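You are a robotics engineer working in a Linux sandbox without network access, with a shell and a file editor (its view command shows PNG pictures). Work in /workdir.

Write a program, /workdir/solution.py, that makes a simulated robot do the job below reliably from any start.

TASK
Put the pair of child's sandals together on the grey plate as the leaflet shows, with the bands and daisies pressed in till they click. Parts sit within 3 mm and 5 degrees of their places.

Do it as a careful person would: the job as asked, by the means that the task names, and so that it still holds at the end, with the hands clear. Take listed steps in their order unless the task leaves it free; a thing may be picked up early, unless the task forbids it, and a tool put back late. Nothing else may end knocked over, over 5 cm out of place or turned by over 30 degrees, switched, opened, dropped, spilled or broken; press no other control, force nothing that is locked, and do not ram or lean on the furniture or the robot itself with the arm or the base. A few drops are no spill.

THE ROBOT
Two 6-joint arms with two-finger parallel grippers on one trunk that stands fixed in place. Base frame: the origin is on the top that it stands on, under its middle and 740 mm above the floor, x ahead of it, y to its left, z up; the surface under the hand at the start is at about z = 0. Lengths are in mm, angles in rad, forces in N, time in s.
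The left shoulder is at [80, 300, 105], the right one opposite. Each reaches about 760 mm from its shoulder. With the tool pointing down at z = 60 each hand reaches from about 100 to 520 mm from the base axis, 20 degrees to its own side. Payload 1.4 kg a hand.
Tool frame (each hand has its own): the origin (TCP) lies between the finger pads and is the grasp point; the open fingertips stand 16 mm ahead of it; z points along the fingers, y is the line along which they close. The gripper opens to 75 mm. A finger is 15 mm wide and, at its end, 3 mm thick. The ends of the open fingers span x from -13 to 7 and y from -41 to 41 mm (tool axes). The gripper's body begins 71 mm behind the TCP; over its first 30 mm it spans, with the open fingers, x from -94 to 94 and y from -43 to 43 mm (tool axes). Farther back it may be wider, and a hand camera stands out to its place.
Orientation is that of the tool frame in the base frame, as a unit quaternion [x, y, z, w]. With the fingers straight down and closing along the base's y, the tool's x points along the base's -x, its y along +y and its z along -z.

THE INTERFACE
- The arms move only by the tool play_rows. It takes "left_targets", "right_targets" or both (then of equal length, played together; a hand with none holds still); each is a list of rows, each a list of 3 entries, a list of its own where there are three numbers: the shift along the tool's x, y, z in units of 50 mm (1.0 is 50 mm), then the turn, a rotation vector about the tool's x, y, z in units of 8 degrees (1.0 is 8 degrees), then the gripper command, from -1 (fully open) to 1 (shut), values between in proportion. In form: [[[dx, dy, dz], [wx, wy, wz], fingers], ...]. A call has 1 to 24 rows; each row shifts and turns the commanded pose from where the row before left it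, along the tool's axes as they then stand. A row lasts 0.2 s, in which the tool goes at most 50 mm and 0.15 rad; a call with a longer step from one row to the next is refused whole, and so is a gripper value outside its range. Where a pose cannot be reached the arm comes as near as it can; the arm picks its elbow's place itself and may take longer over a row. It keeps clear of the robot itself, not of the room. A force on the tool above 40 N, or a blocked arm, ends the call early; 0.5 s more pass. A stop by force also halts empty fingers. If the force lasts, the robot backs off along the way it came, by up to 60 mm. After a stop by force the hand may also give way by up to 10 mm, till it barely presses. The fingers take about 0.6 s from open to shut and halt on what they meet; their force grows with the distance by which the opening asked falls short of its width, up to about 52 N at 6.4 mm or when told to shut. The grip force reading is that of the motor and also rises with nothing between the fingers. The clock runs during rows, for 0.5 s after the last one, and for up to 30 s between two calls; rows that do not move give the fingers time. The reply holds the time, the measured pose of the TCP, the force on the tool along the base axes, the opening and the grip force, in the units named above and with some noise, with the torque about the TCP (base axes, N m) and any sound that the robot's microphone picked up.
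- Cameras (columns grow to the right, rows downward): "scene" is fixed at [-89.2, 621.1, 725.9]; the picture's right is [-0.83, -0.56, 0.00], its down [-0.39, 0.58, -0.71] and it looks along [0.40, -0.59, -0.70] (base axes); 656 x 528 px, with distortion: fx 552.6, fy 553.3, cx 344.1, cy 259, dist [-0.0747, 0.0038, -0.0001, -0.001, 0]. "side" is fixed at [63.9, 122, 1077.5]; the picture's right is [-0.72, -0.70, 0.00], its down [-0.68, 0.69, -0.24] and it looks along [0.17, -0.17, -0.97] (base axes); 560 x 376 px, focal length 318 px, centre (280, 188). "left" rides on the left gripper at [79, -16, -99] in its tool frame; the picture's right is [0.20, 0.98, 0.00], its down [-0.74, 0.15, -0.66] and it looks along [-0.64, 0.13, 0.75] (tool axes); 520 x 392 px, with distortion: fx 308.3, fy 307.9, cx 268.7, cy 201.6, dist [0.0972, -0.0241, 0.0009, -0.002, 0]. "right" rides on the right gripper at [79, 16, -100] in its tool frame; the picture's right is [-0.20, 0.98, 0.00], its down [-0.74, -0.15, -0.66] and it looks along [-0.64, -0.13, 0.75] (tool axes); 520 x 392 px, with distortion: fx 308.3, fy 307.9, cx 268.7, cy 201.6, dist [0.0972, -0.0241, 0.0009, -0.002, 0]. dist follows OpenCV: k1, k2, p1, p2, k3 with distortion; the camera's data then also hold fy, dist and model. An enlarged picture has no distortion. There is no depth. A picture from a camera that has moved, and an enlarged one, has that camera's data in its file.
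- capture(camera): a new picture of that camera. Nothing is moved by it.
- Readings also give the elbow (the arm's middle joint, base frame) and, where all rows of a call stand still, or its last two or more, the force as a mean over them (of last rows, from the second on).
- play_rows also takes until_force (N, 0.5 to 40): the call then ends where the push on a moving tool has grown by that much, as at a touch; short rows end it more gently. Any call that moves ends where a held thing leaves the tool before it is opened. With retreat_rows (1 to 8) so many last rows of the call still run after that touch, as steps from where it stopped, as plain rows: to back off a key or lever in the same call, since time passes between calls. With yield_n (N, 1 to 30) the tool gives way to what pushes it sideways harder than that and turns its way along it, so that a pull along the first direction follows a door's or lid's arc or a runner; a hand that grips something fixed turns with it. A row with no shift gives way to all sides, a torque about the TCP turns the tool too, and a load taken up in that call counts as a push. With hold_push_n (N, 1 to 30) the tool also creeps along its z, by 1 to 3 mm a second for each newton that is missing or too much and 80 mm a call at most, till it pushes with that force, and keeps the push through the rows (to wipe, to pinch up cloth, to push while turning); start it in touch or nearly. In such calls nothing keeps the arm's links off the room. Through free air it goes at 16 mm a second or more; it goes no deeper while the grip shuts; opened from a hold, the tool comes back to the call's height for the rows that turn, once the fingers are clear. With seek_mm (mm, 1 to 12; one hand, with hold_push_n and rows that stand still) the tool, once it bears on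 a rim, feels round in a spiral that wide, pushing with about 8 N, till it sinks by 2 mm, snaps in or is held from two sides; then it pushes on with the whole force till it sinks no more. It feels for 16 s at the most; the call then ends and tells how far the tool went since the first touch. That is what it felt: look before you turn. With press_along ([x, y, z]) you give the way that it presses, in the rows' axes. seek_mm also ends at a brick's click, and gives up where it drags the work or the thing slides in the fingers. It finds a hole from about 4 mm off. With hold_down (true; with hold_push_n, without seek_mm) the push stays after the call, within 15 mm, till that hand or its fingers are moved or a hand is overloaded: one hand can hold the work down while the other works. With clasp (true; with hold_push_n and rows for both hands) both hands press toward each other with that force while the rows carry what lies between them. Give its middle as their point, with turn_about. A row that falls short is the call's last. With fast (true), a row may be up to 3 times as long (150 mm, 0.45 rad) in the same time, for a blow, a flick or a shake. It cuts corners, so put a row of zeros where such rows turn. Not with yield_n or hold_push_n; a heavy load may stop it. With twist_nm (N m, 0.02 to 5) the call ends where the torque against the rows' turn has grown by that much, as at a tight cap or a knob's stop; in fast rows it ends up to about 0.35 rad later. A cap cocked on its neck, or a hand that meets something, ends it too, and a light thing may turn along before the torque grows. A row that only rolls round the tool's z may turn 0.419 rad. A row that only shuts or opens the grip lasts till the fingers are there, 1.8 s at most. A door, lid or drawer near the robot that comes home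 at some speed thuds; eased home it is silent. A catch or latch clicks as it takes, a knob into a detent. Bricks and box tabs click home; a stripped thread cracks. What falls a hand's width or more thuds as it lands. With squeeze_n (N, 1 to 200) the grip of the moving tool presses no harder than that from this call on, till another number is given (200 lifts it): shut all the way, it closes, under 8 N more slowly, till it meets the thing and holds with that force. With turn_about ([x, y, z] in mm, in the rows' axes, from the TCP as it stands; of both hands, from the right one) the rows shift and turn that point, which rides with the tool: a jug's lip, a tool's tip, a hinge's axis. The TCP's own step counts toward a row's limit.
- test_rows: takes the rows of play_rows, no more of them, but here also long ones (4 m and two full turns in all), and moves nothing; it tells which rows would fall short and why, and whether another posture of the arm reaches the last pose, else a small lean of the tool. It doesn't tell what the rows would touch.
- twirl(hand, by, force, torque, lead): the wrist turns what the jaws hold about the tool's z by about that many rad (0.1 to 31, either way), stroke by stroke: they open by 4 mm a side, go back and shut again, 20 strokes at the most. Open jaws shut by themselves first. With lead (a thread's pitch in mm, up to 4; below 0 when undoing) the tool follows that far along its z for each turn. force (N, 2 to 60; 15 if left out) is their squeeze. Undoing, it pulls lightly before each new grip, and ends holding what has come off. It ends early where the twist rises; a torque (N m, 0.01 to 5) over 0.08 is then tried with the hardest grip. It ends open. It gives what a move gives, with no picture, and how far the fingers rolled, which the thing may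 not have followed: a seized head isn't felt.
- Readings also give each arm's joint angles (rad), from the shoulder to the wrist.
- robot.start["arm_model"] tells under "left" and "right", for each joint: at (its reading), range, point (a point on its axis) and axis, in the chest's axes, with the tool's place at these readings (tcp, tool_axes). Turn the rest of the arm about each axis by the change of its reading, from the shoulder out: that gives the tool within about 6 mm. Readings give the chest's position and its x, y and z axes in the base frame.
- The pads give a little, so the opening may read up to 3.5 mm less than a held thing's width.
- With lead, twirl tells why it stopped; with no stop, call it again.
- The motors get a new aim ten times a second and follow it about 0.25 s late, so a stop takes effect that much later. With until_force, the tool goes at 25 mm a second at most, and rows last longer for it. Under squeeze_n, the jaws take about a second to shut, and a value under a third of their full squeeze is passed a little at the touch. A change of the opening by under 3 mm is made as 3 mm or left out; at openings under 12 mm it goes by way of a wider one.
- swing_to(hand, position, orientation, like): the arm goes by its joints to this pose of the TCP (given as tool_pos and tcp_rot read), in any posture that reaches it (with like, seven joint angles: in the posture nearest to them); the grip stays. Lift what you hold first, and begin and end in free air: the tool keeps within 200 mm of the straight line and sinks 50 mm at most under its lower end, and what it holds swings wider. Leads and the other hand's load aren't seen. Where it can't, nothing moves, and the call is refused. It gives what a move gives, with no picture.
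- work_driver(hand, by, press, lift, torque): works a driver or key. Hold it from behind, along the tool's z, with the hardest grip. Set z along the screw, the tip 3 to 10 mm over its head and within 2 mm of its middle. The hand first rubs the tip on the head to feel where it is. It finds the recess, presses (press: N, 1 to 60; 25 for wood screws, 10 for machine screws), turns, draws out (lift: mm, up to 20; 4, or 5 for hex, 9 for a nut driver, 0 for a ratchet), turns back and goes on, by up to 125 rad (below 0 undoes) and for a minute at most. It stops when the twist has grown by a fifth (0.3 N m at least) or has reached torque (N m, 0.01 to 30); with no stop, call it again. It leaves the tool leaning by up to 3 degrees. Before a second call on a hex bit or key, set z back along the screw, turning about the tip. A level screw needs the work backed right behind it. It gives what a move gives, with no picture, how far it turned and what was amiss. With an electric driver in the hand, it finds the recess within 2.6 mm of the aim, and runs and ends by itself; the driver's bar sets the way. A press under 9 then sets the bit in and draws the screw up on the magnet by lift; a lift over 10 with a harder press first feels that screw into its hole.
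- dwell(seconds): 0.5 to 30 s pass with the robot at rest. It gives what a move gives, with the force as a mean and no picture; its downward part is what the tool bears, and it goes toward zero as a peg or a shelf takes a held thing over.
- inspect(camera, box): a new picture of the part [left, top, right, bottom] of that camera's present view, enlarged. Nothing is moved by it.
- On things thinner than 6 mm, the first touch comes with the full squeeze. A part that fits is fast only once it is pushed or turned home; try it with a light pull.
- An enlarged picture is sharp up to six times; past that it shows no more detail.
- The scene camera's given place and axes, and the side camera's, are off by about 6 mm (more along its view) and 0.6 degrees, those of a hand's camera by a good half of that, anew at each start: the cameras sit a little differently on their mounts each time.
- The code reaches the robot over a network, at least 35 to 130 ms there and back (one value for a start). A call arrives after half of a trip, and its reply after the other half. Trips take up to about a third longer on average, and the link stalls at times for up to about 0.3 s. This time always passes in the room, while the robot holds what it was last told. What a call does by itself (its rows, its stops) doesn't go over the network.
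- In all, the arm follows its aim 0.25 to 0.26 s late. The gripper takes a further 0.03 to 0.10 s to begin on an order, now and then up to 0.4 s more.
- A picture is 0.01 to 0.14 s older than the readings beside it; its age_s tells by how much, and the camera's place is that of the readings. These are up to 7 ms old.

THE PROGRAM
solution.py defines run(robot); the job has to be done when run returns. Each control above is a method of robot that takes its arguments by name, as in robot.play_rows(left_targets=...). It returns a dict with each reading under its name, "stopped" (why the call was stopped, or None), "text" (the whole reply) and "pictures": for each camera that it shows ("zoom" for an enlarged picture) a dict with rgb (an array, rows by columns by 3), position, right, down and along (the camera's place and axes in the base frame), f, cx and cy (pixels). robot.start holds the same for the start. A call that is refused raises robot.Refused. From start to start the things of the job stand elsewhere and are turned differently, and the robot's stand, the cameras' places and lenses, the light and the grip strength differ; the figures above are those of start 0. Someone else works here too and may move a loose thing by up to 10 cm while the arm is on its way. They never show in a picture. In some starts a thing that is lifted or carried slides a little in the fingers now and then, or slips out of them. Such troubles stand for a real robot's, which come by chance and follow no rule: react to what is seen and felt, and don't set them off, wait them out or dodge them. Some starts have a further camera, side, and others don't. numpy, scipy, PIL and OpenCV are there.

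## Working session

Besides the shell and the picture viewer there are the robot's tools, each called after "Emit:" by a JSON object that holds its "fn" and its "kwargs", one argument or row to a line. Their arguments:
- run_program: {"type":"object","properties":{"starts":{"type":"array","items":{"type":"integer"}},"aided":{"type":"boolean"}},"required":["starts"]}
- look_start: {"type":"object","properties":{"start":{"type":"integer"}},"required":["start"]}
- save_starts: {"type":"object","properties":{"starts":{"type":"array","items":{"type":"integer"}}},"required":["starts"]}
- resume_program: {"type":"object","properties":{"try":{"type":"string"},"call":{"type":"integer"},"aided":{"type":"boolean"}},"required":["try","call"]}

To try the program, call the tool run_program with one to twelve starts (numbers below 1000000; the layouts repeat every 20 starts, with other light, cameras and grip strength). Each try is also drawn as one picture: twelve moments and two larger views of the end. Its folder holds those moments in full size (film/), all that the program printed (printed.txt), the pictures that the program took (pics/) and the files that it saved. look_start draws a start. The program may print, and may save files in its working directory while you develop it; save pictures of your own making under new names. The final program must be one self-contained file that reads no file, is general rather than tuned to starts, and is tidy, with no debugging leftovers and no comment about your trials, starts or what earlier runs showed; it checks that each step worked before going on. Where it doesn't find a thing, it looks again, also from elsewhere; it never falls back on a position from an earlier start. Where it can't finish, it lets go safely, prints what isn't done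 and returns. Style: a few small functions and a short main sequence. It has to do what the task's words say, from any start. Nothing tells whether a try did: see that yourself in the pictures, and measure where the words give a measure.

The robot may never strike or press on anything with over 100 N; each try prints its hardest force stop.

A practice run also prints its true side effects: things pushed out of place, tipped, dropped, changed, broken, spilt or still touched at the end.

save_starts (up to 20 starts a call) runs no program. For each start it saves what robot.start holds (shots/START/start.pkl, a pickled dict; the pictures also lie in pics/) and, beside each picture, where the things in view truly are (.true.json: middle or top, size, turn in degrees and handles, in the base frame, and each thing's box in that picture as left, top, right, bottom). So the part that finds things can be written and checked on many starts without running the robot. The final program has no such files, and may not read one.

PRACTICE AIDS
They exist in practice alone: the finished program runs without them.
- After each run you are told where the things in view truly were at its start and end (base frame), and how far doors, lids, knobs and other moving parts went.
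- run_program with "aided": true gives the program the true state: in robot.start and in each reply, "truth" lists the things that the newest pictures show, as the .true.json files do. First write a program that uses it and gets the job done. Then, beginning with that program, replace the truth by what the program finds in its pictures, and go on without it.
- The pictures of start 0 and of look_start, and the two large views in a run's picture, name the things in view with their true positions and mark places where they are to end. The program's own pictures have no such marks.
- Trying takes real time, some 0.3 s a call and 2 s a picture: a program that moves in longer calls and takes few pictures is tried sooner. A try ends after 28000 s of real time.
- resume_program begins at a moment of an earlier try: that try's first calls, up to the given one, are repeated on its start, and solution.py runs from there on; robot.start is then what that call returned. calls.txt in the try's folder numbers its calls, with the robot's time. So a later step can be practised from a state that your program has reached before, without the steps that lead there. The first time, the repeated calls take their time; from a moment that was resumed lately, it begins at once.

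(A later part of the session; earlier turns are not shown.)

```bash
cd /workdir; cat src/c_vision.py src/f_scene.py
```

```text
# ---------------------------------------------------------------- estimates

class Offsets:
    """Six estimated numbers that are expected to be near a given value."""

    def __init__(self, spread, expected=0.):
        self.spread, self.expected = np.ones(6) * spread, np.ones(6) * expected
        self.value = self.expected.copy()

    def error(self):
        return self.value - self.expected

    def step(self, change):
        self.value = self.value + change


class Pose:
    """An estimated pose that is expected to stay near where it was set."""

    def __init__(self, T, spread):
        self.set(T, spread)

    def set(self, T, spread):
        self.T, self.expected, self.spread = T, T, np.array(spread, float)

    def error(self):
        return six(inv(self.expected) @ self.T)

    def step(self, change):
        self.T = self.T @ nudge(change)


def spread(mm, degrees):
    return np.r_[np.ones(3) * mm, np.ones(3) * degrees * DEGREE]


FREE, LEVEL = spread(50, 40), spread((50, 50, .2), (.1, .1, 40))
PLAY = (.002, .001, .001, .002, .003, .003)


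class Arm:
    """What the pictures have shown of how an arm truly stands for its readings."""

    def __init__(self, side, mount):
        self.side, self.given_mount, self.foot = side, mount, shift(60, 300 * SIDE[side])
        self.stand = Pose(self.foot @ nudge((0, 0, 0, .003 * SIDE[side], -.012, 0)), (9, 3, 1.5, .003, .004, 1e-6))
        self.offsets = Offsets((.008, .008, .01, .03, .028, .04), (-.005, .002, .005, 0, 0, 0))
        self.sag = Offsets((1e-6, .001, .002, .008, .008, 1e-6), (0, .0005, .001, .007, .017, 0))
        self.mount = Pose(mount, (2.5, 2.5, 5, .006, .006, .005))

    def unknowns(self):
        return [self.stand, self.offsets, self.sag, self.mount]

    def bend(self, q):
        return self.offsets.value + self.sag.value * weight_torques(self.side, q)

    def base(self):
        return self.stand.T @ inv(self.foot)

    def angles(self, T):
        return inverse(self.side, inv(self.base()) @ T)

    def limbs(self, angles):
        """The centres of balls that hold the arm up to the wrist."""
        frames = links(self.side, angles)
        return np.concatenate([apply(self.base() @ frames[k], centres) for k, centres in LIMBS], -2)

    def slack(self, angles):
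        return slack(angles - self.offsets.value)


class Posture:
    """An arm at one moment."""

    def __init__(self, arm, q, opening, before=None):
        self.arm, self.q, self.opening = arm, q, opening
        self.load, self.joints = weight_torques(arm.side, q), joint_twists(arm.side, q)
        self.play = Offsets(PLAY, before.play.value * np.exp(-length(q - before.q) / .5) if before else 0.)

    def angles(self):
        return self.q + self.arm.offsets.value + self.arm.sag.value * self.load + self.play.value

    def tool(self):
        return self.arm.base() @ links(self.arm.side, self.angles())[-1]

    def effects(self):
        return [(self.play, self.joints), (self.arm.offsets, self.joints), (self.arm.sag, self.joints * self.load),
                (self.arm.stand, twists(self.arm.stand.T))]


class Body:
    """A thing and its pose: in the base frame, or in the frame of the tool that holds it."""

    def __init__(self, kind, side, shape, T, sure=FREE):
        self.kind, self.side, self.shape, self.pose = kind, side, shape, Pose(T, sure)
        self.holder, self.grasp, self.local = None, None, np.eye(4)

    def origin(self, postures=None):
        return postures[self.holder].tool() @ self.pose.T if self.holder else self.pose.T

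    def where(self, postures=None):
        """Maps the shape into the base frame; it may be squashed, or lie on a body whose pose it shares."""
        return self.origin(postures) @ self.local

    def effects(self, postures):
        carried = postures[self.holder].effects() if self.holder else []
        return [(self.pose, twists(self.origin(postures)))] + carried


# ---------------------------------------------------------------- pictures

def camera_pose(picture):
    axes = np.c_[picture['right'], picture['down'], picture['along']]
    return frame(Rotation.from_matrix(axes).as_matrix(), picture['position'])


def sample(image, uv):
    uv = uv.astype(np.float32)
    flat = uv.reshape(-1, uv.shape[-2], 2)
    values = cv2.remap(image, flat[..., 0], flat[..., 1], cv2.INTER_LINEAR, borderMode=cv2.BORDER_CONSTANT)
    return values.reshape(uv.shape[:-1] + image.shape[2:])


def disc(radius):
    return cv2.getStructuringElement(cv2.MORPH_ELLIPSE, (2 * int(np.ceil(radius)) + 1,) * 2)


def grow(mask, pixels):
    return cv2.dilate(mask, disc(pixels))


def ramp(value, low, high):
    return np.clip((value - low) / (high - low), 0, 1)


def colour_map(rgb, name):
    """A picture in which things of the named colour stand out."""
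    r, g, b = np.moveaxis(np.log(rgb + 10), -1, 0)
    maps = {'white': lambda: 2 * b, 'bright': lambda: r + g, 'dark': lambda: -r - g,
            'pale': lambda: ramp(-np.hypot(r - g, g - b - .02), -.24, -.06) * ramp(g, 4.3, 4.7),
            'plain': lambda: ramp(-np.hypot(r - g, g - b - .02), -.28, -.06) * ramp(g, 3.5, 4.7),
            'grey': lambda: ramp(r + b - 2 * g, -.3, -.05),
            'teal': lambda: ramp(b - r, .2, .7),
            'yellow': lambda: ramp(g - b - 1.5 * abs(r - g - .12), .3, .8),
            'eye': lambda: ramp(g - b - 1.5 * abs(r - g - .12), .1, .7),
            'pink': lambda: ramp(r - g + 1.2 * (b - g), .15, .7)}
    return maps[name]().astype(np.float32)


class View:
    """A picture of a hand's camera, freed of distortion, with the postures of the arms at that time."""

    def __init__(self, picture, side, postures, balance=1.):
        self.side, self.postures, self.arm = side, postures, postures[side].arm
        self.focal = np.array([picture['f'], picture.get('fy', picture['f'])])
        self.centre = np.array([picture['cx'], picture['cy']]) - .5
        self.rgb = picture['rgb'].astype(np.float32) * np.float32(balance)
        self.size = self.rgb.shape[1::-1]
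        self.blind = np.zeros(self.rgb.shape[:2], np.uint8)
        if 'dist' in picture:
            K = np.c_[np.r_[np.diag(self.focal), [[0, 0]]], np.r_[self.centre, 1]]
            maps = cv2.initUndistortRectifyMap(K, np.array(picture['dist'], float), None, K, self.size, cv2.CV_32FC1)
            self.rgb = cv2.remap(self.rgb, *maps, cv2.INTER_CUBIC, borderMode=cv2.BORDER_REPLICATE).clip(0)
            self.blind = cv2.remap(self.blind, *maps, cv2.INTER_NEAREST, borderValue=1)
        self.blind[[0, -1]] = self.blind[:, [0, -1]] = 1
        self.maps = {}

    def camera(self):
        return self.postures[self.side].tool() @ self.arm.mount.T

    def effects(self):
        return self.postures[self.side].effects() + [(self.arm.mount, twists(self.camera()))]

    def relative(self, body):
        return inv(self.camera()) @ body.where(self.postures)

    def pixels(self, points):
        """The pixels of points given in the camera's frame."""
        return points[..., :2] / np.maximum(points[..., 2:], 10) * self.focal + self.centre

    def project(self, points):
        return self.pixels(apply(inv(self.camera()), points))

    def rays(self, uv):
        local = np.concatenate([(uv - self.centre) / self.focal, np.ones(uv.shape[:-1] + (1,))], -1)
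        return unit(local) @ self.camera()[:3, :3].T

    def on_level(self, uv, z):
        eye, rays = self.camera()[:3, 3], self.rays(uv)
        return eye + rays * ((z - eye[2]) / np.minimum(rays[..., 2], -1e-3))[..., None]

    def map(self, name):
        if name not in self.maps:
            level = colour_map(cv2.GaussianBlur(self.rgb, (0, 0), .7), name)
            if name in ('teal', 'yellow', 'pink'):
                level = cv2.morphologyEx(level, cv2.MORPH_CLOSE, disc(self.focal[0] / 220))
            self.maps[name] = level
        return self.maps[name]

    def draw(self, shape, T, mask=None):
        """The mask of a shape whose pose in the camera's frame is T."""
        mask = np.zeros_like(self.blind) if mask is None else mask
        points = apply(T, shape.corners)
        corners = np.round(self.pixels(points) * 16).astype(np.int32)
        facing = ((shape.normals @ T[:3, :3].T) * points[shape.ends - 1]).sum(1) < 0
        for i in np.flatnonzero(facing):
            cv2.fillPoly(mask, [corners[shape.ends[i] - len(shape.faces[i]):shape.ends[i]]], 1, shift=4)
        return mask

    def grippers(self):
        mask = np.zeros_like(self.blind)
        for posture in self.postures.values():
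            T = inv(self.camera()) @ posture.tool()
            pieces = gripper_pieces(posture.arm.side, posture.opening)[:7 if posture.arm is self.arm else None]
            balls = [centre + at_height(circle(LIMB - 8), 0) for centre in apply(inv(self.camera()), posture.arm.limbs(posture.q))]
            for points in [apply(T, piece) for piece in pieces] + balls:
                if points[:, 2].min() > 20:
                    cv2.fillConvexPoly(mask, cv2.convexHull(np.round(self.pixels(points)).astype(np.int32)), 1)
        return mask

    def clear(self, covers=(), margin=1.5):
        """The pixels that neither a gripper nor one of the covering bodies hides."""
        mask = self.grippers()
        for body in covers:
            if self.sees(body):
                self.draw(body.shape, self.relative(body), mask)
        return 1 - (grow(mask, margin * self.focal[0] / 140) | grow(self.blind, 3))

    def sees(self, body):
        centre = apply(self.relative(body), body.shape.centre)
        reach = 1.5 * body.shape.radius * self.focal[0] / max(centre[2], 10)
        return centre[2] > 20 and (abs(self.pixels(centre) - np.divide(self.size, 2)) < np.divide(self.size, 2) + reach).all()


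# ---------------------------------------------------------------- measuring and fitting

class Sighting:
    """Points of a body, each with a line in a picture on which it was seen to lie."""

    def __init__(self, view, body, found, expected, tolerance):
        self.view, self.body, self.expected, self.tolerance = view, body, expected, tolerance
        self.points, self.uv, self.normals, self.weights = [np.concatenate(part) for part in zip(*found)]

    def misses(self):
        uv = self.view.pixels(apply(self.view.relative(self.body), self.points))
        return ((uv - self.uv) * self.normals).sum(1)

    def agreement(self):
        return self.weights[abs(self.misses()) < 1.5 * self.tolerance].sum()

    def equations(self, lenience):
        """The normal equations for a twist of the body; a blur that swells its outline evenly is let pass."""
        C, tolerance = self.view.camera(), self.tolerance * lenience
        world = apply(self.body.where(self.view.postures), self.points)
        local = apply(inv(C), world)
        misses = ((self.view.pixels(local) - self.uv) * self.normals).sum(1)
        slope = self.normals * self.view.focal / local[:, 2:]
        slope = np.c_[slope, -(slope * local[:, :2]).sum(1) / local[:, 2]] @ C[:3, :3].T
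        J = np.c_[slope, np.cross(world, slope)]
        weights = self.weights / (1 + (misses / tolerance) ** 2) ** 2 / tolerance ** 2
        swell = weights * (self.weights == 1)
        pull = J.T @ swell / (swell.sum() + (2 / self.tolerance) ** 2)
        return J.T @ (J * weights[:, None]) - np.outer(pull, J.T @ swell), J.T @ (misses * weights) - pull * (misses @ swell)


NOTHING = (np.zeros((0, 3)), np.zeros((0, 2)), np.zeros((0, 2)), np.zeros(0))


def find_rim(view, shape, T, colour, rim, clear, reach):
    """Looks across each visible edge for the step out of the body's colour."""
    points = apply(T, rim[:, 0])
    tangent, outward, first, second, twin = np.moveaxis(rim[:, 1:] @ T[:3, :3].T, 1, 0)
    front = [(normal * points).sum(1) < 0 for normal in (first, second)]
    uv = view.pixels(points)
    normals = unit(view.pixels(points + .1 * tangent) - uv)[:, ::-1] * (1, -1)
    normals *= np.sign((normals * (view.pixels(points + .1 * outward) - uv)).sum(1))[:, None]
    keep = (front[0] != front[1]) & (points[:, 2] > 20) & (sample(clear, uv) > 0)
    apart = abs((normals * (view.pixels(points + twin) - uv)).sum(1)) * ((outward * points).sum(1) < 0)
    keep &= (apart < reach / 3) | (apart > 2.4 * reach)
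    if colour == 'eye':
        keep &= T[:3, 2] @ unit(T[:3, 3]) < -.3
    elif rim[:, 4].any():
        keep &= sample(view.draw(getattr(shape, 'coloured', shape), T), uv + 2 * normals) == 0
    if not keep.any():
        return NOTHING, 0
    uv, normals = uv[keep], normals[keep]
    steps = np.arange(-reach - 3, reach + 3.1, .5)
    lines = uv[:, None] + steps[:, None] * normals[:, None]
    level = sample(view.map(colour), lines)
    change = length(gaussian_filter1d(sample(view.rgb, lines), 1.5, axis=1, order=1))
    score = np.clip(np.roll(level, 4, 1) - np.roll(level, -4, 1), 0, .7) * (sample(clear, lines) > 0)
    score *= (change >= np.roll(change, 1, 1)) & (change >= np.roll(change, -1, 1)) & (abs(steps) <= reach)
    best = (score * change ** .5 / (1 + (steps / reach) ** 2)).argmax(1)
    i = np.arange(len(uv))
    before, peak, after = [change[i, (best + k) % len(steps)] for k in (-1, 0, 1)]
    offset = steps[best] + .25 * np.clip((after - before) / np.maximum(2 * peak - before - after, 1e-6), -1, 1)
    good = score[i, best] > .12
    return (rim[keep, 0][good], (uv + offset[:, None] * normals)[good], normals[good], np.ones(good.sum())), len(uv)


def find_holes(view, shape, T, clear, reach):
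    """Finds the middle of each visible hole from its dark disc and then from its rim."""
    found, expected = [NOTHING], 0
    rays, radii = at_height(circle(1, 24), 0), np.arange(-1.6, 1.61, .1)
    for *place, radius in shape.holes:
        local = apply(T, place)
        if T[:3, 2] @ unit(local) > -.25 or not sample(clear, view.pixels(apply(T, place + radius * rays))).all():
            continue
        expected += 16
        middle, wide = np.array(place), min(reach * local[2] / view.focal[0], 12)
        grid = np.arange(-wide - 2 * radius, wide + 2 * radius, .5)
        patch = middle + np.stack(np.broadcast_arrays(grid[None], grid[:, None], 0), -1)
        dark = sample(view.map('dark'), view.pixels(apply(T, patch)))
        blob = cv2.GaussianBlur(dark, (0, 0), 1.2 * radius) - cv2.GaussianBlur(dark, (0, 0), 3 * radius)
        middle = patch.reshape(-1, 3)[(blob * (length(patch - middle) <= wide + .5)).argmax()]
        for _ in range(3):
            lines = middle + rays[:, None] * (radius + radii)[:, None]
            light = sample(view.rgb, view.pixels(apply(T, lines))).mean(-1)
            rise = gaussian_filter1d(light, 2, axis=1, order=1)
            weights = np.maximum(rise - .6 * rise.max(1, keepdims=True), 0) + 1e-9
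            offsets = weights @ radii / weights.sum(1)
            move = 2 * offsets @ rays / len(rays)
            middle = middle + move
        round_enough = (offsets - rays @ move).std() < .3 and abs(offsets.mean()) < .6
        if round_enough and np.median(light[:, 0] / light[:, -1].clip(1)) < .85:
            found.append((np.array([place] * 2), view.pixels(apply(T, [middle] * 2)), np.eye(2), np.full(2, 8.)))
    return found, expected


def measure(view, body, clear, reach):
    """Looks for a body's holes and edges within so many mm of where they are expected."""
    T = view.relative(body)
    reach = max(reach * view.focal[0] / max(apply(T, body.shape.centre)[2], 60), 2.5)
    found, expected = find_holes(view, body.shape, T, clear, reach)
    for colour, rim in body.shape.rims:
        edges, count = find_rim(view, body.shape, T, colour, rim, clear, reach)
        found.append(edges)
        expected += count
    return Sighting(view, body, found, expected, reach / 3)


def solve(sightings, unknowns, lenience=1., rounds=2):
    """Changes the unknowns so that the bodies' points fall where they were seen."""
    index = {id(unknown): slice(6 * i, 6 * i + 6) for i, unknown in enumerate(unknowns)}
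    stiffness = np.concatenate([unknown.spread for unknown in unknowns]) ** -2
    for _ in range(rounds):
        H, g = np.diag(stiffness), stiffness * np.concatenate([unknown.error() for unknown in unknowns])
        for sighting in sightings:
            effect = np.zeros((6, len(g)))
            for sign, effects in ((1, sighting.body.effects(sighting.view.postures)), (-1, sighting.view.effects())):
                for unknown, twist in effects:
                    if id(unknown) in index:
                        effect[:, index[id(unknown)]] += sign * twist
            curvature, gradient = sighting.equations(lenience)
            H += effect.T @ curvature @ effect
            g += effect.T @ gradient
        for unknown, change in zip(unknowns, np.linalg.solve(H, -g).reshape(-1, 6)):
            unknown.step(change)


def plays(views):
    return list({id(p.play): p.play for view in views for p in view.postures.values()}.values())


def track(watched, unknowns, reaches):
    """Measures bodies in the clear parts of pictures and fits in turn, each time nearer to the expected edges."""
    sightings = []
    for reach in reaches:
        sightings = [measure(view, body, clear, reach) for view, body, clear in watched]
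        solve(sightings, unknowns)
    return sightings


def support(sightings, body):
    """The share of a body's expected edges that were found in place, and their number."""
    own = [s for s in sightings if s.body is body]
    agreeing = sum(s.agreement() for s in own)
    return agreeing / max(sum(s.expected for s in own), 1), agreeing



# ---------------------------------------------------------------- what is where

SOLES, BANDS = tuple(THICKNESS), tuple(ARCHES)
ORDER = (*SOLES, *BANDS, 'daisy')
UNSEEN = -1000


class Scene:
    """The bodies whose poses are known."""

    def __init__(self, shapes, bodies):
        self.shapes, self.bodies = shapes, {(body.kind, body.side): body for body in bodies}

    def add(self, kind, side, T):
        self.bodies[kind, side] = Body(kind, side, self.shapes[(kind, side) if side else kind], T)
        return self.bodies[kind, side]

    def others(self, *bodies):
        return [body for body in self.bodies.values() if body not in bodies]

    def covers(self, view, body):
        """The bodies that may hide this one: flat ones that lie higher, small ones that are nearer, and white behind white."""
        def rank(one):
            centre = apply(one.where(view.postures), one.shape.centre)
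            return 2000 - length(centre - view.camera()[:3, 3]) if one.kind in COLOURS else centre[2]

        above = [one for one in self.others(body) if one.kind not in ('board', 'leaflet') and rank(one) > rank(body) + 1]
        return above + [self.bodies['leaflet', None]] * (body.kind in ('tread', 'daisy'))

    def watch(self, views, bodies):
        return [(view, body, view.clear(self.covers(view, body))) for view in views for body in bodies if view.sees(body)]

    def guesses(self, body, views, near):
        """Poses in which the pictures may show a body, in groups from the nearest place to the farthest."""
        def by_distance(places):
            return sorted(places, key=lambda place: length((place[:2, 3] if place.ndim > 1 else place[:2]) - near[:2]))

        solid = [one for one in self.others(body) if one.kind in SOLES + ('leaflet',)]
        if body.kind in COLOURS:
            alike = [one for one in self.others(body) if one.kind == body.kind]
            colour, areas = COLOURS[body.kind], (100, 800 if body.kind == 'daisy' else 3000)
            for place in by_distance(list(colour_places(views, colour, areas, alike + [self.bodies['leaflet', None]]))[:8]):
                patches = patches_around(views, body, place, alike)
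                yield likely_poses(patches, body.shape.coloured.cloud, place) if patches else []
        elif body.kind == 'tread':
            matches = match_outline(views, 'white', body.shape.rims[0][1], 18, np.arange(0, 360, 4), solid, 4.)
            yield [T @ shift(z=-THICKNESS['tread']) for _, T in matches[:4]]
        elif body.kind == 'plate':
            yield [T for colour, rim in body.shape.rims
                   for _, T in match_outline(views, colour, rim, PLATE_TOP, np.arange(-40, 41, 2), solid)[:2]]
        else:
            found = [sighting.body for view in views for sighting in holed_soles(view, self.shapes)]
            yield [one.pose.T for one in found if (one.kind, one.side) == (body.kind, body.side)][:3]

    def best_fit(self, body, views, guesses):
        """Fits a body from each guess in turn; returns the best fit's share and number of agreeing edges, and its pose."""
        known, fits = body.pose, []
        for T in guesses:
            body.pose = Pose(T, LEVEL if body.kind == 'plate' else spread(10, 15))
            reaches = (5, 3, 2, 1.2) if body.kind in COLOURS else (12, 9, 6, 4, 2.5, 1.5)
            fits.append((*support(track(self.watch(views, [body]), [body.pose], reaches), body), body.pose.T))
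        body.pose = known
        if DEBUG: print('      ', body.kind, body.side, [(np.round(f[:2], 2).tolist(), f[2][:3,3].round().tolist()) for f in fits])  #D
        return max(fits, key=lambda fit: fit[0] * fit[1], default=(0, 0, known.T))

    def find(self, body, views):
        """Searches the pictures for a body, first near where it was, and sets its pose; tells whether it was found."""
        for guesses in self.guesses(body, views, body.pose.T[:3, 3]):
            share, count, T = self.best_fit(body, views, guesses)
            if share > .5 and count > 40:
                body.pose.set(T, FREE)
                return True
        return False
```

```bash
cd /workdir; cat src/d_find.py src/i_plan.py
```

```text
# ---------------------------------------------------------------- finding things

class Ground:
    """A picture laid onto a level plane over the work area."""
    CORNER, EXTENT = np.array([40., -660.]), np.array([660, 1360])

    def __init__(self, view, z, step, covers=()):
        self.step = step
        x, y = [np.arange(0, extent, step) + start for start, extent in zip(self.CORNER, self.EXTENT)]
        points = np.stack(np.broadcast_arrays(x[None], y[:, None], z), -1)
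        local = apply(inv(view.camera()), points)
        self.uv = view.pixels(local)
        steep = view.camera()[2, 3] - z > .4 * length(local)
        self.seen = (sample(view.clear(covers, 4), self.uv) > 0) & steep & (local[..., 2] > 20)

    def lay(self, image):
        return sample(image, self.uv)

    def cells(self, points):
        return (points - self.CORNER) / self.step

    def places(self, cells):
        return cells * self.step + self.CORNER


def hole_patterns(view, z=25.):
    """Where dark dots form the pattern of a sole's holes: side, level pose and the dots' pixels."""
    ground = Ground(view, z, 1.)
    dark = ground.lay(view.map('dark'))
    blob = cv2.GaussianBlur(dark, (0, 0), 1.8) - cv2.GaussianBlur(dark, (0, 0), 4.5)
    peaks = (blob == cv2.dilate(blob, np.ones((7, 7)))) & (blob > .22) & (cv2.erode(ground.seen.view(np.uint8), np.ones((9, 9))) > 0)
    cells = np.argwhere(peaks)[:, ::-1].astype(float)
    ring = sample(cv2.GaussianBlur(dark, (0, 0), .8), cells[:, None] + circle(5.5, 12)) if len(cells) else np.zeros((0, 12))
    cells = cells[cv2.GaussianBlur(dark, (0, 0), 1.)[peaks] - np.sort(ring, 1)[:, -3] > .35]
    dots = ground.places(cells) @ (1, 1j)
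    while len(dots) >= 5:
        tree, best = cKDTree(np.c_[dots.real, dots.imag]), (0,)
        for side, (i, j) in itertools.product(SIDE, itertools.combinations(range(8), 2)):
            pattern = HOLES @ (1, 1j * SIDE[side])
            factor = (dots[:, None] - dots) / (pattern[i] - pattern[j])
            a, b = np.nonzero(abs(abs(factor) - 1) < .12)
            if len(a) and abs(pattern[i] - pattern[j]) > 55:
                places = dots[a, None] + factor[a, b, None] * (pattern - pattern[i])
                distance, nearest = tree.query(np.stack([places.real, places.imag], -1))
                scores = np.maximum(1 - (distance / 4) ** 2, 0).sum(1)
                k = scores.argmax()
                if scores[k] > best[0]:
                    best = (scores[k], side, distance[k] < 4, nearest[k], factor[a[k], b[k]], places[k, 0], pattern[0])
        if best[0] < 4.3:
            return
        _, side, hit, nearest, factor, first, first_in_pattern = best
        origin, matched = first - factor * first_in_pattern, dots[nearest[hit]]
        yield (side, shift(origin.real, origin.imag, z) @ turn('z', np.angle(factor)), hit,
               view.project(np.c_[matched.real, matched.imag, np.full(hit.sum(), z)]))
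        dots = np.delete(dots, nearest[hit])


def holed_soles(view, shapes):
    """Sightings of the cork platforms and footbeds in a picture, each with a body of its own."""
    for side, T, hit, uv in hole_patterns(view):
        inner = view.project(apply(T, at_height(HOLES[hit] * (1, SIDE[side]) * (1, .6) + (9, 0), 0)))
        red, green, blue = np.median(sample(view.rgb, inner), 0) + 10
        kind = 'cork' if red > 1.5 * blue else 'footbed'
        body = Body(kind, side, shapes[kind, side], T @ shift(z=-THICKNESS[kind]), spread((50, 50, 15), (6, 6, 40)))
        points = np.repeat(body.shape.holes[hit, :3], 2, 0)
        dots = (points, np.repeat(uv, 2, 0), np.tile(np.eye(2), (len(uv), 1)), np.full(len(points), 8.))
        solve([Sighting(view, body, [dots], 0, 4)], [body.pose], rounds=4)
        sightings = track([(view, body, view.clear())], [body.pose], (5, 2.5))
        share, count = support(sightings, body)
        if share > .55 and count >= 64:
            yield sightings[0]


def match_outline(views, colour, rim, z, yaws, covers=(), step=3.):
    """Level poses at which the pictures' edges run along a flat figure's rim, the best first, with their scores."""
    total, seen = 0, 0
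    for view in views:
        ground = Ground(view, z, step, covers)
        level = cv2.GaussianBlur(ground.lay(cv2.GaussianBlur(view.map(colour), (0, 0), 1.)), (0, 0), .8)
        inner = cv2.erode(ground.seen.view(np.uint8), np.ones((5, 5)))
        slope = np.dstack(np.gradient(level)[::-1])
        total, seen = total - slope / (length(slope)[..., None] + .05) * inner[..., None], seen + inner
    field = (total / np.maximum(seen, 1)[..., None]).astype(np.float32)
    half, scores = int(length(rim[:, 0, :2]).max() / step) + 2, []
    for yaw in yaws * DEGREE:
        R = turn('z', yaw)[:2, :2]
        kernel = np.zeros((2 * half + 1, 2 * half + 1, 2), np.float32)
        column, row = np.round(rim[:, 0, :2] @ R.T / step).astype(int).T + half
        np.add.at(kernel, (row, column), rim[:, 2, :2] @ R.T / len(rim))
        scores.append(sum(cv2.filter2D(field[..., k], -1, kernel[..., k], borderType=cv2.BORDER_CONSTANT) for k in (0, 1)))
    score, yaw = np.max(scores, 0), yaws[np.argmax(scores, 0)] * DEGREE
    peaks = np.argwhere((score == cv2.dilate(score, np.ones((11, 11)))) & (score > .4 * score.max()))
    found = [(score[i, j], shift(*ground.places(np.array([j, i])), z) @ turn('z', yaw[i, j])) for i, j in peaks]
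    return sorted(found, key=lambda item: -item[0])


def colour_places(views, colour, areas, covers=()):
    """Places where the rays to a colour's patches meet, those that most pictures agree on first."""
    eyes, rays, owners = np.zeros((0, 3)), np.zeros((0, 3)), []
    for i, view in enumerate(views):
        mask = (view.map(colour) > .5) & (view.clear(covers) > 0)
        _, _, stats, middles = cv2.connectedComponentsWithStats(mask.view(np.uint8))
        eye = view.camera()[:3, 3]
        sizes = stats[:, 4] * (length(view.on_level(middles, 20) - eye).clip(0, 700) / view.focal[0]) ** 2
        fitting = view.rays(middles[(sizes > areas[0]) & (sizes < areas[1])])
        eyes, rays, owners = np.r_[eyes, np.tile(eye, (len(fitting), 1))], np.r_[rays, fitting], owners + [i] * len(fitting)
    a, b = np.nonzero(np.triu(rays @ rays.T < .98) & np.not_equal.outer(owners, owners))
    normal = np.cross(rays[b], np.cross(rays[a], rays[b]))
    places = eyes[a] + rays[a] * (((eyes[b] - eyes[a]) * normal).sum(1) / (rays[a] * normal).sum(1))[:, None]
    places = places[(length(np.cross(places - eyes[b], rays[b])) < 12) & (abs(places[:, 2] - 35) < 45)]
    near = np.maximum(1 - (length(np.cross(places[:, None] - eyes, rays)) / 16) ** 2, 0)
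    while len(places) and near.sum(1).max() > 1.2:
        best = near.sum(1).argmax()
        used = near[best] > 0
        yield meeting_point(eyes[used], rays[used], places[best])
        near[:, used] = 0


def meeting_point(eyes, rays, near):
    across = np.eye(3) - rays[:, :, None] * rays[:, None]
    return np.linalg.solve(across.sum(0) + .01 * np.eye(3), np.einsum('nij,nj->i', across, eyes) + .01 * near)


def some(points, n):
    return points[np.linspace(0, len(points) - 1, n).astype(int)]


class Patch:
    """The pixels of one colour around a place, in one picture."""

    def __init__(self, view, colour, place, radius, clear):
        self.view, self.clear, self.camera = view, clear, view.camera()
        centre = apply(inv(self.camera), place)
        self.scale = centre[2] / view.focal[0]
        around = cv2.circle(0 * clear, view.pixels(centre).astype(int), int(1.6 * radius / self.scale), 1, -1)
        mask = ((view.map(colour) > .45) & (clear > 0)).view(np.uint8) & around
        _, labels, stats, middles = cv2.connectedComponentsWithStats(grow(mask, 1 / self.scale))
        near = 1 + np.flatnonzero(length(middles[1:] - view.pixels(centre)) * self.scale < 1.1 * radius)
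        near = near[stats[near, 4] >= .1 * stats[near, 4].max(initial=0)]
        self.uv = np.argwhere(np.isin(labels, near) & (mask > 0))[:, ::-1].astype(float)

    def pull(self, points, centres, n):
        """For many poses: how badly the points and the pixels match, and the equations that improve it."""
        local = apply(inv(self.camera), points)
        uv, seen = self.view.pixels(local), some(self.uv, n)
        visible = sample(self.clear, uv) > 0
        squares = (uv ** 2).sum(-1)[..., None] - 2 * uv @ seen.T + (seen ** 2).sum(-1)
        partner = squares.argmin(1)[..., None]
        misses = np.concatenate([uv - seen[squares.argmin(2)], np.take_along_axis(uv, partner, 1) - seen], 1) * self.scale
        local = np.concatenate([local, np.take_along_axis(local, partner, 1)], 1)
        shares = np.c_[visible / points.shape[1], np.full(partner.shape[:2], 1 / n)]
        near = 1 / (1 + (misses ** 2).sum(-1) / 16)
        slope = np.concatenate([np.broadcast_to(np.eye(2), local.shape[:2] + (2, 2)), -(local[..., :2] / local[..., 2:])[..., None]], -1)
        slope = slope @ self.camera[:3, :3].T
        J = np.concatenate([slope, np.cross((apply(self.camera, local) - centres[:, None])[:, :, None], slope)], -1)
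        J, weights = J.reshape(len(J), -1, 6), np.repeat(shares * near, 2, 1)[..., None]
        weighted = np.swapaxes(J * weights, 1, 2)
        return (shares * (1 - near)).sum(1), weighted @ J, weighted @ misses.reshape(len(J), -1, 1)


def patches_around(views, body, place, covers):
    """The patches of a body's colour around a place, from the pictures that show most of them."""
    patches = []
    for view in views:
        clear, box = view.clear(covers), place + .6 * body.shape.radius * np.vstack([np.eye(3), -np.eye(3)])
        if apply(inv(view.camera()), place)[2] > 40 and sample(clear, view.project(box)).mean() > .6:
            patches.append(Patch(view, COLOURS[body.kind], place, body.shape.radius, clear))
    return sorted([patch for patch in patches if len(patch.uv) > 30], key=lambda patch: -len(patch.uv))[:4]


def likely_poses(patches, cloud, near, keep=4):
    """Tries a body every way round against its colour's patches, and returns the poses that match best."""
    rays = np.array([patch.view.rays(patch.uv.mean(0)) for patch in patches])
    centre = meeting_point(np.array([patch.camera[:3, 3] for patch in patches]), rays, near)
    mean = cloud.mean(0)
    rotations = Rotation.random(700, random_state=0)
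    centres = np.tile(centre, (len(rotations), 1))
    for left, n in zip((250, 120, 60, 40, 30, 30, 30, 30, 30, 30), (30, 40, 60, 80, 120, 120, 160, 160, 200, 200)):
        points = apply(frame(rotations.as_matrix(), centres), some(cloud, n) - mean)
        cost, H, g = [sum(parts) for parts in zip(*[patch.pull(points, centres, n) for patch in patches])]
        best = np.argsort(cost)[:left]
        change = -1.8 * np.linalg.solve(H + np.diag([.02] * 3 + [2.] * 3), g)[best, :, 0]
        rotations, centres = Rotation.from_rotvec(change[:, 3:]) * rotations[best], centres[best] + change[:, :3]
    poses = []
    for T in frame(rotations.as_matrix(), centres) @ shift(*-mean):
        if all(cKDTree(apply(other, cloud)).query(apply(T, some(cloud, 60)))[0].max() > 2.5 for other in poses):
            poses.append(T)
    return poses[:keep]


# ---------------------------------------------------------------- choosing how to hold a part

STAND_OFF = 35
SYMMETRY = {'daisy': 6, **dict.fromkeys(BANDS, 2), **dict.fromkeys(SOLES, 1)}
ENTRY = {'tread': 8, 'cork': 19, 'footbed': 5, 'daisy': DAISY_PEG, **dict.fromkeys(BANDS, PEG_LENGTH)}
PARTED = {'instep': 10, 'middle': 10, 'toe': 6, 'daisy': 0}
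UP = np.array([0, 0, 1.])
SKEWS = [(shift(z=12) @ nudge((0, 0, 0, x, 0, z)) @ shift(z=-12), cost)
         for turns, cost in (([(0, 0)], 0), (circle(.22, 8), 1.6), (circle(.45, 12), 5)) for x, z in turns]


def grips(kind, side):
    """Where fingers may close on a part: place, closing axis, approach, depth in the hand, width, opening, cost, fit for pressing."""
    if kind in SOLES:
        closing, lowest = (-.1 * SIDE[side], 1, 0), {'tread': .7, 'cork': 3, 'footbed': -1}[kind]
        for x, rise in itertools.product((-34, -46), (0, 1.5, 3)):
            yield (x, SIDE[side] * (6.6 + .1 * x), lowest + rise), closing, -UP, TIP, 55.7, 71, .4 * rise - .005 * x, True
    elif kind == 'daisy':
        for k, (depth, opening, cost) in itertools.product(range(6), ((11, 38, 0), (13, 38, .3), (13.5, 32, 2))):
            closing = turn('z', k * np.pi / 6)[:3, 0]
            yield UP * DAISY_THICKNESS / 2, closing, -UP, depth, 22.9 + 1.9 * (k % 2), opening, cost + k % 2, True
    else:
        line, normals = arch(kind, side, 13)
        across = np.cross((line[-1] - line[0]), UP)
        for place, normal in zip(line[1:-1], normals[1:-1]):
            for depth, opening, cost in ((7, 31, .4), (11, 31, .65), (12.5, 24, 2)):
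                yield place, across, -normal, depth, BAND_WIDTH, opening, cost + .03 * abs(place[1]), abs(place[1]) < 12
            for depth, opening, cost in ((11, 21, .55), (14, 21, .7), (17, 15, 3)):
                yield place, normal, (1, 0, 0), depth, BAND_WALL, opening, cost, False


def in_the_way(points, width, opening):
    """Whether points, given in the tool's frame, lie where the fingers come in or close."""
    x, y, z = np.moveaxis(points, -1, 0)
    front, back, thick = [np.interp(z, FINGER[::-1, 0], FINGER[::-1, k]) for k in (1, 2, 4)]
    beside = (abs(y) > max(width / 2 + 1.8, 6.5)) & (abs(y) < opening / 2 + thick + 2.5)
    return ((beside & (z < TIP + 1.5) & (x < front + 1.5) & (x > back - 1.5)) | (z < -55)).any(-1)


class Grasps:
    """All ways to hold a part: the tool's poses in the part's frame, with the openings to come and to leave with."""

    def __init__(self, body):
        leans = np.arange(-24, 25, 8) if body.kind in SOLES else np.arange(-180, 180, 15)
        turns = (turn('y', leans * DEGREE)[:, None] @ turn('z', np.array([0, np.pi]))).reshape(-1, 4, 4)
        found = []
        for place, closing, approach, depth, width, opening, cost, presses in grips(body.kind, body.side):
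            y = unit(np.array(closing, float))
            x = unit(np.cross(y, approach))
            poses = frame(np.c_[x, y, np.cross(x, y)], place) @ turns @ shift(z=-depth)
            for T, points in zip(poses, apply(inv(poses), some(body.shape.cloud, 500))):
                if body.kind not in BANDS or not in_the_way(points, width, opening):
                    stand_off = max(STAND_OFF, TIP + 12 - points[abs(points[:, 0] + 5) < 22, 2].min())
                    found.append((T, shift(z=-stand_off), width, opening, cost, presses, place))
        self.poses, self.back, self.widths, self.openings, self.costs, self.presses, self.places = map(np.array, zip(*found))
        self.before, self.releases = self.poses @ self.back, np.maximum(self.openings - 5, self.widths + 6)


def difficulty(arm, relief, poses, openings, rise, steepest, reserve=.06, before=None):
    """What speaks against tool poses, from which the tool also has to draw back and to rise; infinite if much."""
    ways = [arm.angles(T) for T in (poses, poses @ shift(z=-STAND_OFF) if before is None else before, shift(z=rise) @ poses)]
    spare, tilt = np.min([arm.slack(angles) for angles in ways], 0), np.arccos(np.clip(-poses[:, 2, 2], -1, 1))
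    costs = np.full(len(poses), np.inf)
    for opening in np.unique(openings):
        i = np.flatnonzero((spare > reserve) & (tilt < steepest * DEGREE) & (openings == opening) & ~folded(arm.side, ways[0]))
        for angles in ways[:2]:
            i = i[clear_of([relief], arm_balls(arm, angles[i], opening))]
        tips = gripper_balls(arm.side, poses[i], opening)[0][0]
        narrow = sum((tips[..., 2] < relief.under(tips, radius)).any(-1) for radius in (3, 5))
        stretched = ramp(np.min([angles[i, 2] for angles in ways], 0), .9, .45) ** 2
        costs[i] = (tilt[i] / (.7 * steepest * DEGREE)) ** 2 + .04 / spare[i] + .5 * narrow + 2.5 * stretched
    return costs


class Planner:
    """Finds the grasps by which one part gets from where it is into its place."""

    def __init__(self, rig, body, goal, relief):
        self.arms, self.body, self.relief, self.grasps = rig.arms, body, relief, Grasps(body)
        self.goals = goal @ turn('z', np.arange(SYMMETRY[body.kind]) * 2 * np.pi / SYMMETRY[body.kind])
        usable = np.flatnonzero(self.grasps.presses)
        self.fitting = {side: np.full(len(self.grasps.poses), np.inf) for side in SIDE}
        for side in SIDE:
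            self.fitting[side][usable] = self.fit_costs(side, self.grasps.poses[usable], usable).min(0)

    def fit_costs(self, side, poses, i, raised=2, steepest=46, reserve=.08):
        """For each of the part's equal places, what speaks against setting it in with these grasps."""
        limits = self.grasps.releases[i], ENTRY[self.body.kind] + 25, steepest, reserve
        return np.array([difficulty(self.arms[side], self.relief, shift(z=raised) @ goal @ poses, *limits)
                         for goal in self.goals]) + self.grasps.costs[i]

    def pick_costs(self, side, T, skew=np.eye(4)):
        grasps, poses = self.grasps, T @ self.grasps.poses @ skew
        return difficulty(self.arms[side], self.relief, poses, grasps.openings, 30, 85, before=poses @ grasps.back) + grasps.costs

    def nearest_goal(self, side, held, i):
        """Which of the equal places suits a part that is held so, or None."""
        costs = self.fit_costs(side, held[None], [i], 4, 58, .03)[:, 0]
        return int(costs.argmin()) if self.grasps.presses[i] and np.isfinite(costs.min()) else None

    def meeting(self, giver, held, i, j):
        """A pose of the part in free air at which the other hand can take it with grasp j, or None."""
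        random, n = np.random.default_rng(0), 2500
        poses = frame(Rotation.random(n, random_state=0).as_matrix(), random.uniform((220, -100, 120), (400, 100, 230), (n, 3)))
        giving, taking = self.arms[giver], self.arms[other(giver)]
        ways = [(arm, arm.angles(poses @ G), self.grasps.openings[k]) for arm, G, k in (
            (giving, held, i), (giving, held @ shift(z=-STAND_OFF), i), (taking, self.grasps.poses[j], j), (taking, self.grasps.before[j], j))]
        spare = np.min([arm.slack(angles) for arm, angles, _ in ways], 0)
        for k in np.argsort(poses[:, 2, 3] / 600 - np.minimum(spare, .35))[:12]:
            balls = [arm_balls(arm, angles[k:k + 1], opening) for arm, angles, opening in ways]
            if (spare[k] > .1 and not any(folded(arm.side, angles[k]) for arm, angles, _ in ways)
                    and all(clear_of([self.relief], groups, 12)[0] for groups in balls)
                    and clear_of([Balls((centres[0], radius) for centres, radius in balls[0])], balls[2])[0]):
                return poses[k]
        return None

    def takeovers(self, giver, held, i, costs, tries):
        """The grasps of the other hand, the cheapest first, that leave room for the giving one, each with a meeting."""
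        grasps, giving = self.grasps, Balls(gripper_balls(giver, held, self.grasps.openings[i]))
        facing = grasps.poses[:, :3, 2] @ held[:3, 2]
        apart = (facing < .5) & ((length(grasps.places - grasps.places[i]) > 16) | (self.body.kind == 'daisy'))
        order = np.flatnonzero(apart & np.isfinite(costs))
        for j in order[np.argsort(costs[order])][:tries]:
            if clear_of([giving], gripper_balls(other(giver), between(grasps.before[j], grasps.poses[j], 4), grasps.openings[j]), 1).all():
                meeting = self.meeting(giver, held, i, j)
                if meeting is not None:
                    yield j, meeting

    def handover(self, giver, held, i, twice=True):
        """The other hand's grasp and the meeting, on the way to a grasp that sets the part in; or None."""
        taker = other(giver)
        for step in self.takeovers(giver, held, i, self.fitting[taker], 40):
            return step
        away = np.random.default_rng(0).random(len(self.grasps.costs)) + self.grasps.presses * (self.body.kind in BANDS)
        for j, meeting in itertools.islice(self.takeovers(giver, held, i, away, 200 * twice), 12):
            if self.handover(taker, self.grasps.poses[j], j, False):
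                return j, meeting
        return None

    def pick(self, shunned=()):
        """The hand and the grasp to pick the part up with, and how much askew to come if there is no room to come straight."""
        sole, T = self.body.kind in SOLES, self.body.pose.T
        costs = {side: np.array([self.pick_costs(side, T, skew) + cost for skew, cost in SKEWS[:1 if sole else None]]) for side in SIDE}
        for side, i in shunned:
            costs[side] += 2 * (length(self.grasps.poses[:, :3, 3] - self.grasps.poses[i, :3, 3]) < 6)
        picks = sorted((cost + min(self.fitting[side][i], 4 + 4 * sole), side, i)
                       for side in SIDE for i, cost in enumerate(costs[side].min(0)) if np.isfinite(cost))
        for twice, (_, side, i) in itertools.product((False, True), picks[:80]):
            if sole or np.isfinite(self.fitting[side][i]) or self.handover(side, self.grasps.poses[i], i, twice):
                return side, i, SKEWS[costs[side][:, i].argmin()][0]
        raise Trouble('no grasp reaches it')

    def pressing(self):
        """The hand to push the part down with, and its pose around the crown.

        A loose band leans over if the soft wrist swerves. So the wrist belongs right over the fingertips,
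        and these side by side across the band."""
        grid = itertools.product(range(-24, 25, 2), (0, -3, 3, -7, 7, -12, 12, -18, 18), range(0, 360, 30))
        sideways, forward, roll = np.array(list(grid)).T * DEGREE
        leans = frame(self.goals[0, :3, :3]) @ turn('y', forward) @ turn('x', np.pi + sideways) @ turn('z', roll)
        touches = leans @ shift(x=np.clip(50 * leans[:, 2, 0], -5, 5), z=-TIP)
        crown, options = apply(self.body.pose.T, self.body.shape.crown), []
        for side, arm in self.arms.items():
            poses = shift(*crown) @ touches
            wrists = (arm.base() @ links(side, np.nan_to_num(arm.angles(poses)))[3])[:, :2, 3]
            costs = difficulty(arm, self.relief, poses, np.full(len(poses), PARTED[self.body.kind]), 30, 35)
            costs += length(wrists - crown[:2]) / 15 + 8 * abs(forward) + 2 * abs(np.cos(roll))
            options.append((costs.min() + length(crown - arm.foot[:3, 3]) / 300, side, touches[costs.argmin()]))
        cost, side, touch = min(options)
        if np.isinf(cost):
            raise Trouble('no hand reaches it')
        return side, touch

    def resting_place(self, side, held, i):
        """A low pose on an even spot at which to put the part down, if possible so that it can then be set in."""
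        random, n, sole = np.random.default_rng(0), 6000, self.body.kind in SOLES
        spins = turn('z', random.uniform(0, 2 * np.pi, (2, n)))
        lying = np.eye(4) if sole else turn('y', np.pi - random.uniform(0, 1, n)) @ spins[1] @ frame(held[:3, :3].T)
        poses = shift(*random.uniform((150, -330), (430, 330), (n, 2)).T) @ spins[0] @ lying
        points = apply(poses, some(self.body.shape.cloud, 150))
        ground, height = self.relief.under(points, 5 if sole else 20), points[..., 2].mean(1) - points[..., 2].min(1)
        poses[:, 2, 3] += (ground - points[..., 2]).max(1)
        uneven = ground.max(1) - ground.mean(1) + 2 * np.maximum(ground.max(1) - 17, 0) + .3 * height
        order = np.argsort(uneven + 99 * (self.arms[side].slack(self.arms[side].angles(poses @ held)) < .06))[:400]
        costs = difficulty(self.arms[side], self.relief, shift(z=2) @ poses[order] @ held, self.grasps.openings[[i] * 400], 40, 85)
        poses = poses[order[np.isfinite(costs)]]
        for T in poses[:150]:
            if any(np.isfinite(self.pick_costs(hand, shift(z=1) @ T) + self.fitting[hand]).any() for hand in SIDE):
                return T
        if not len(poses):
            raise Trouble('there is no room to put it down')
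        return poses[0]
```

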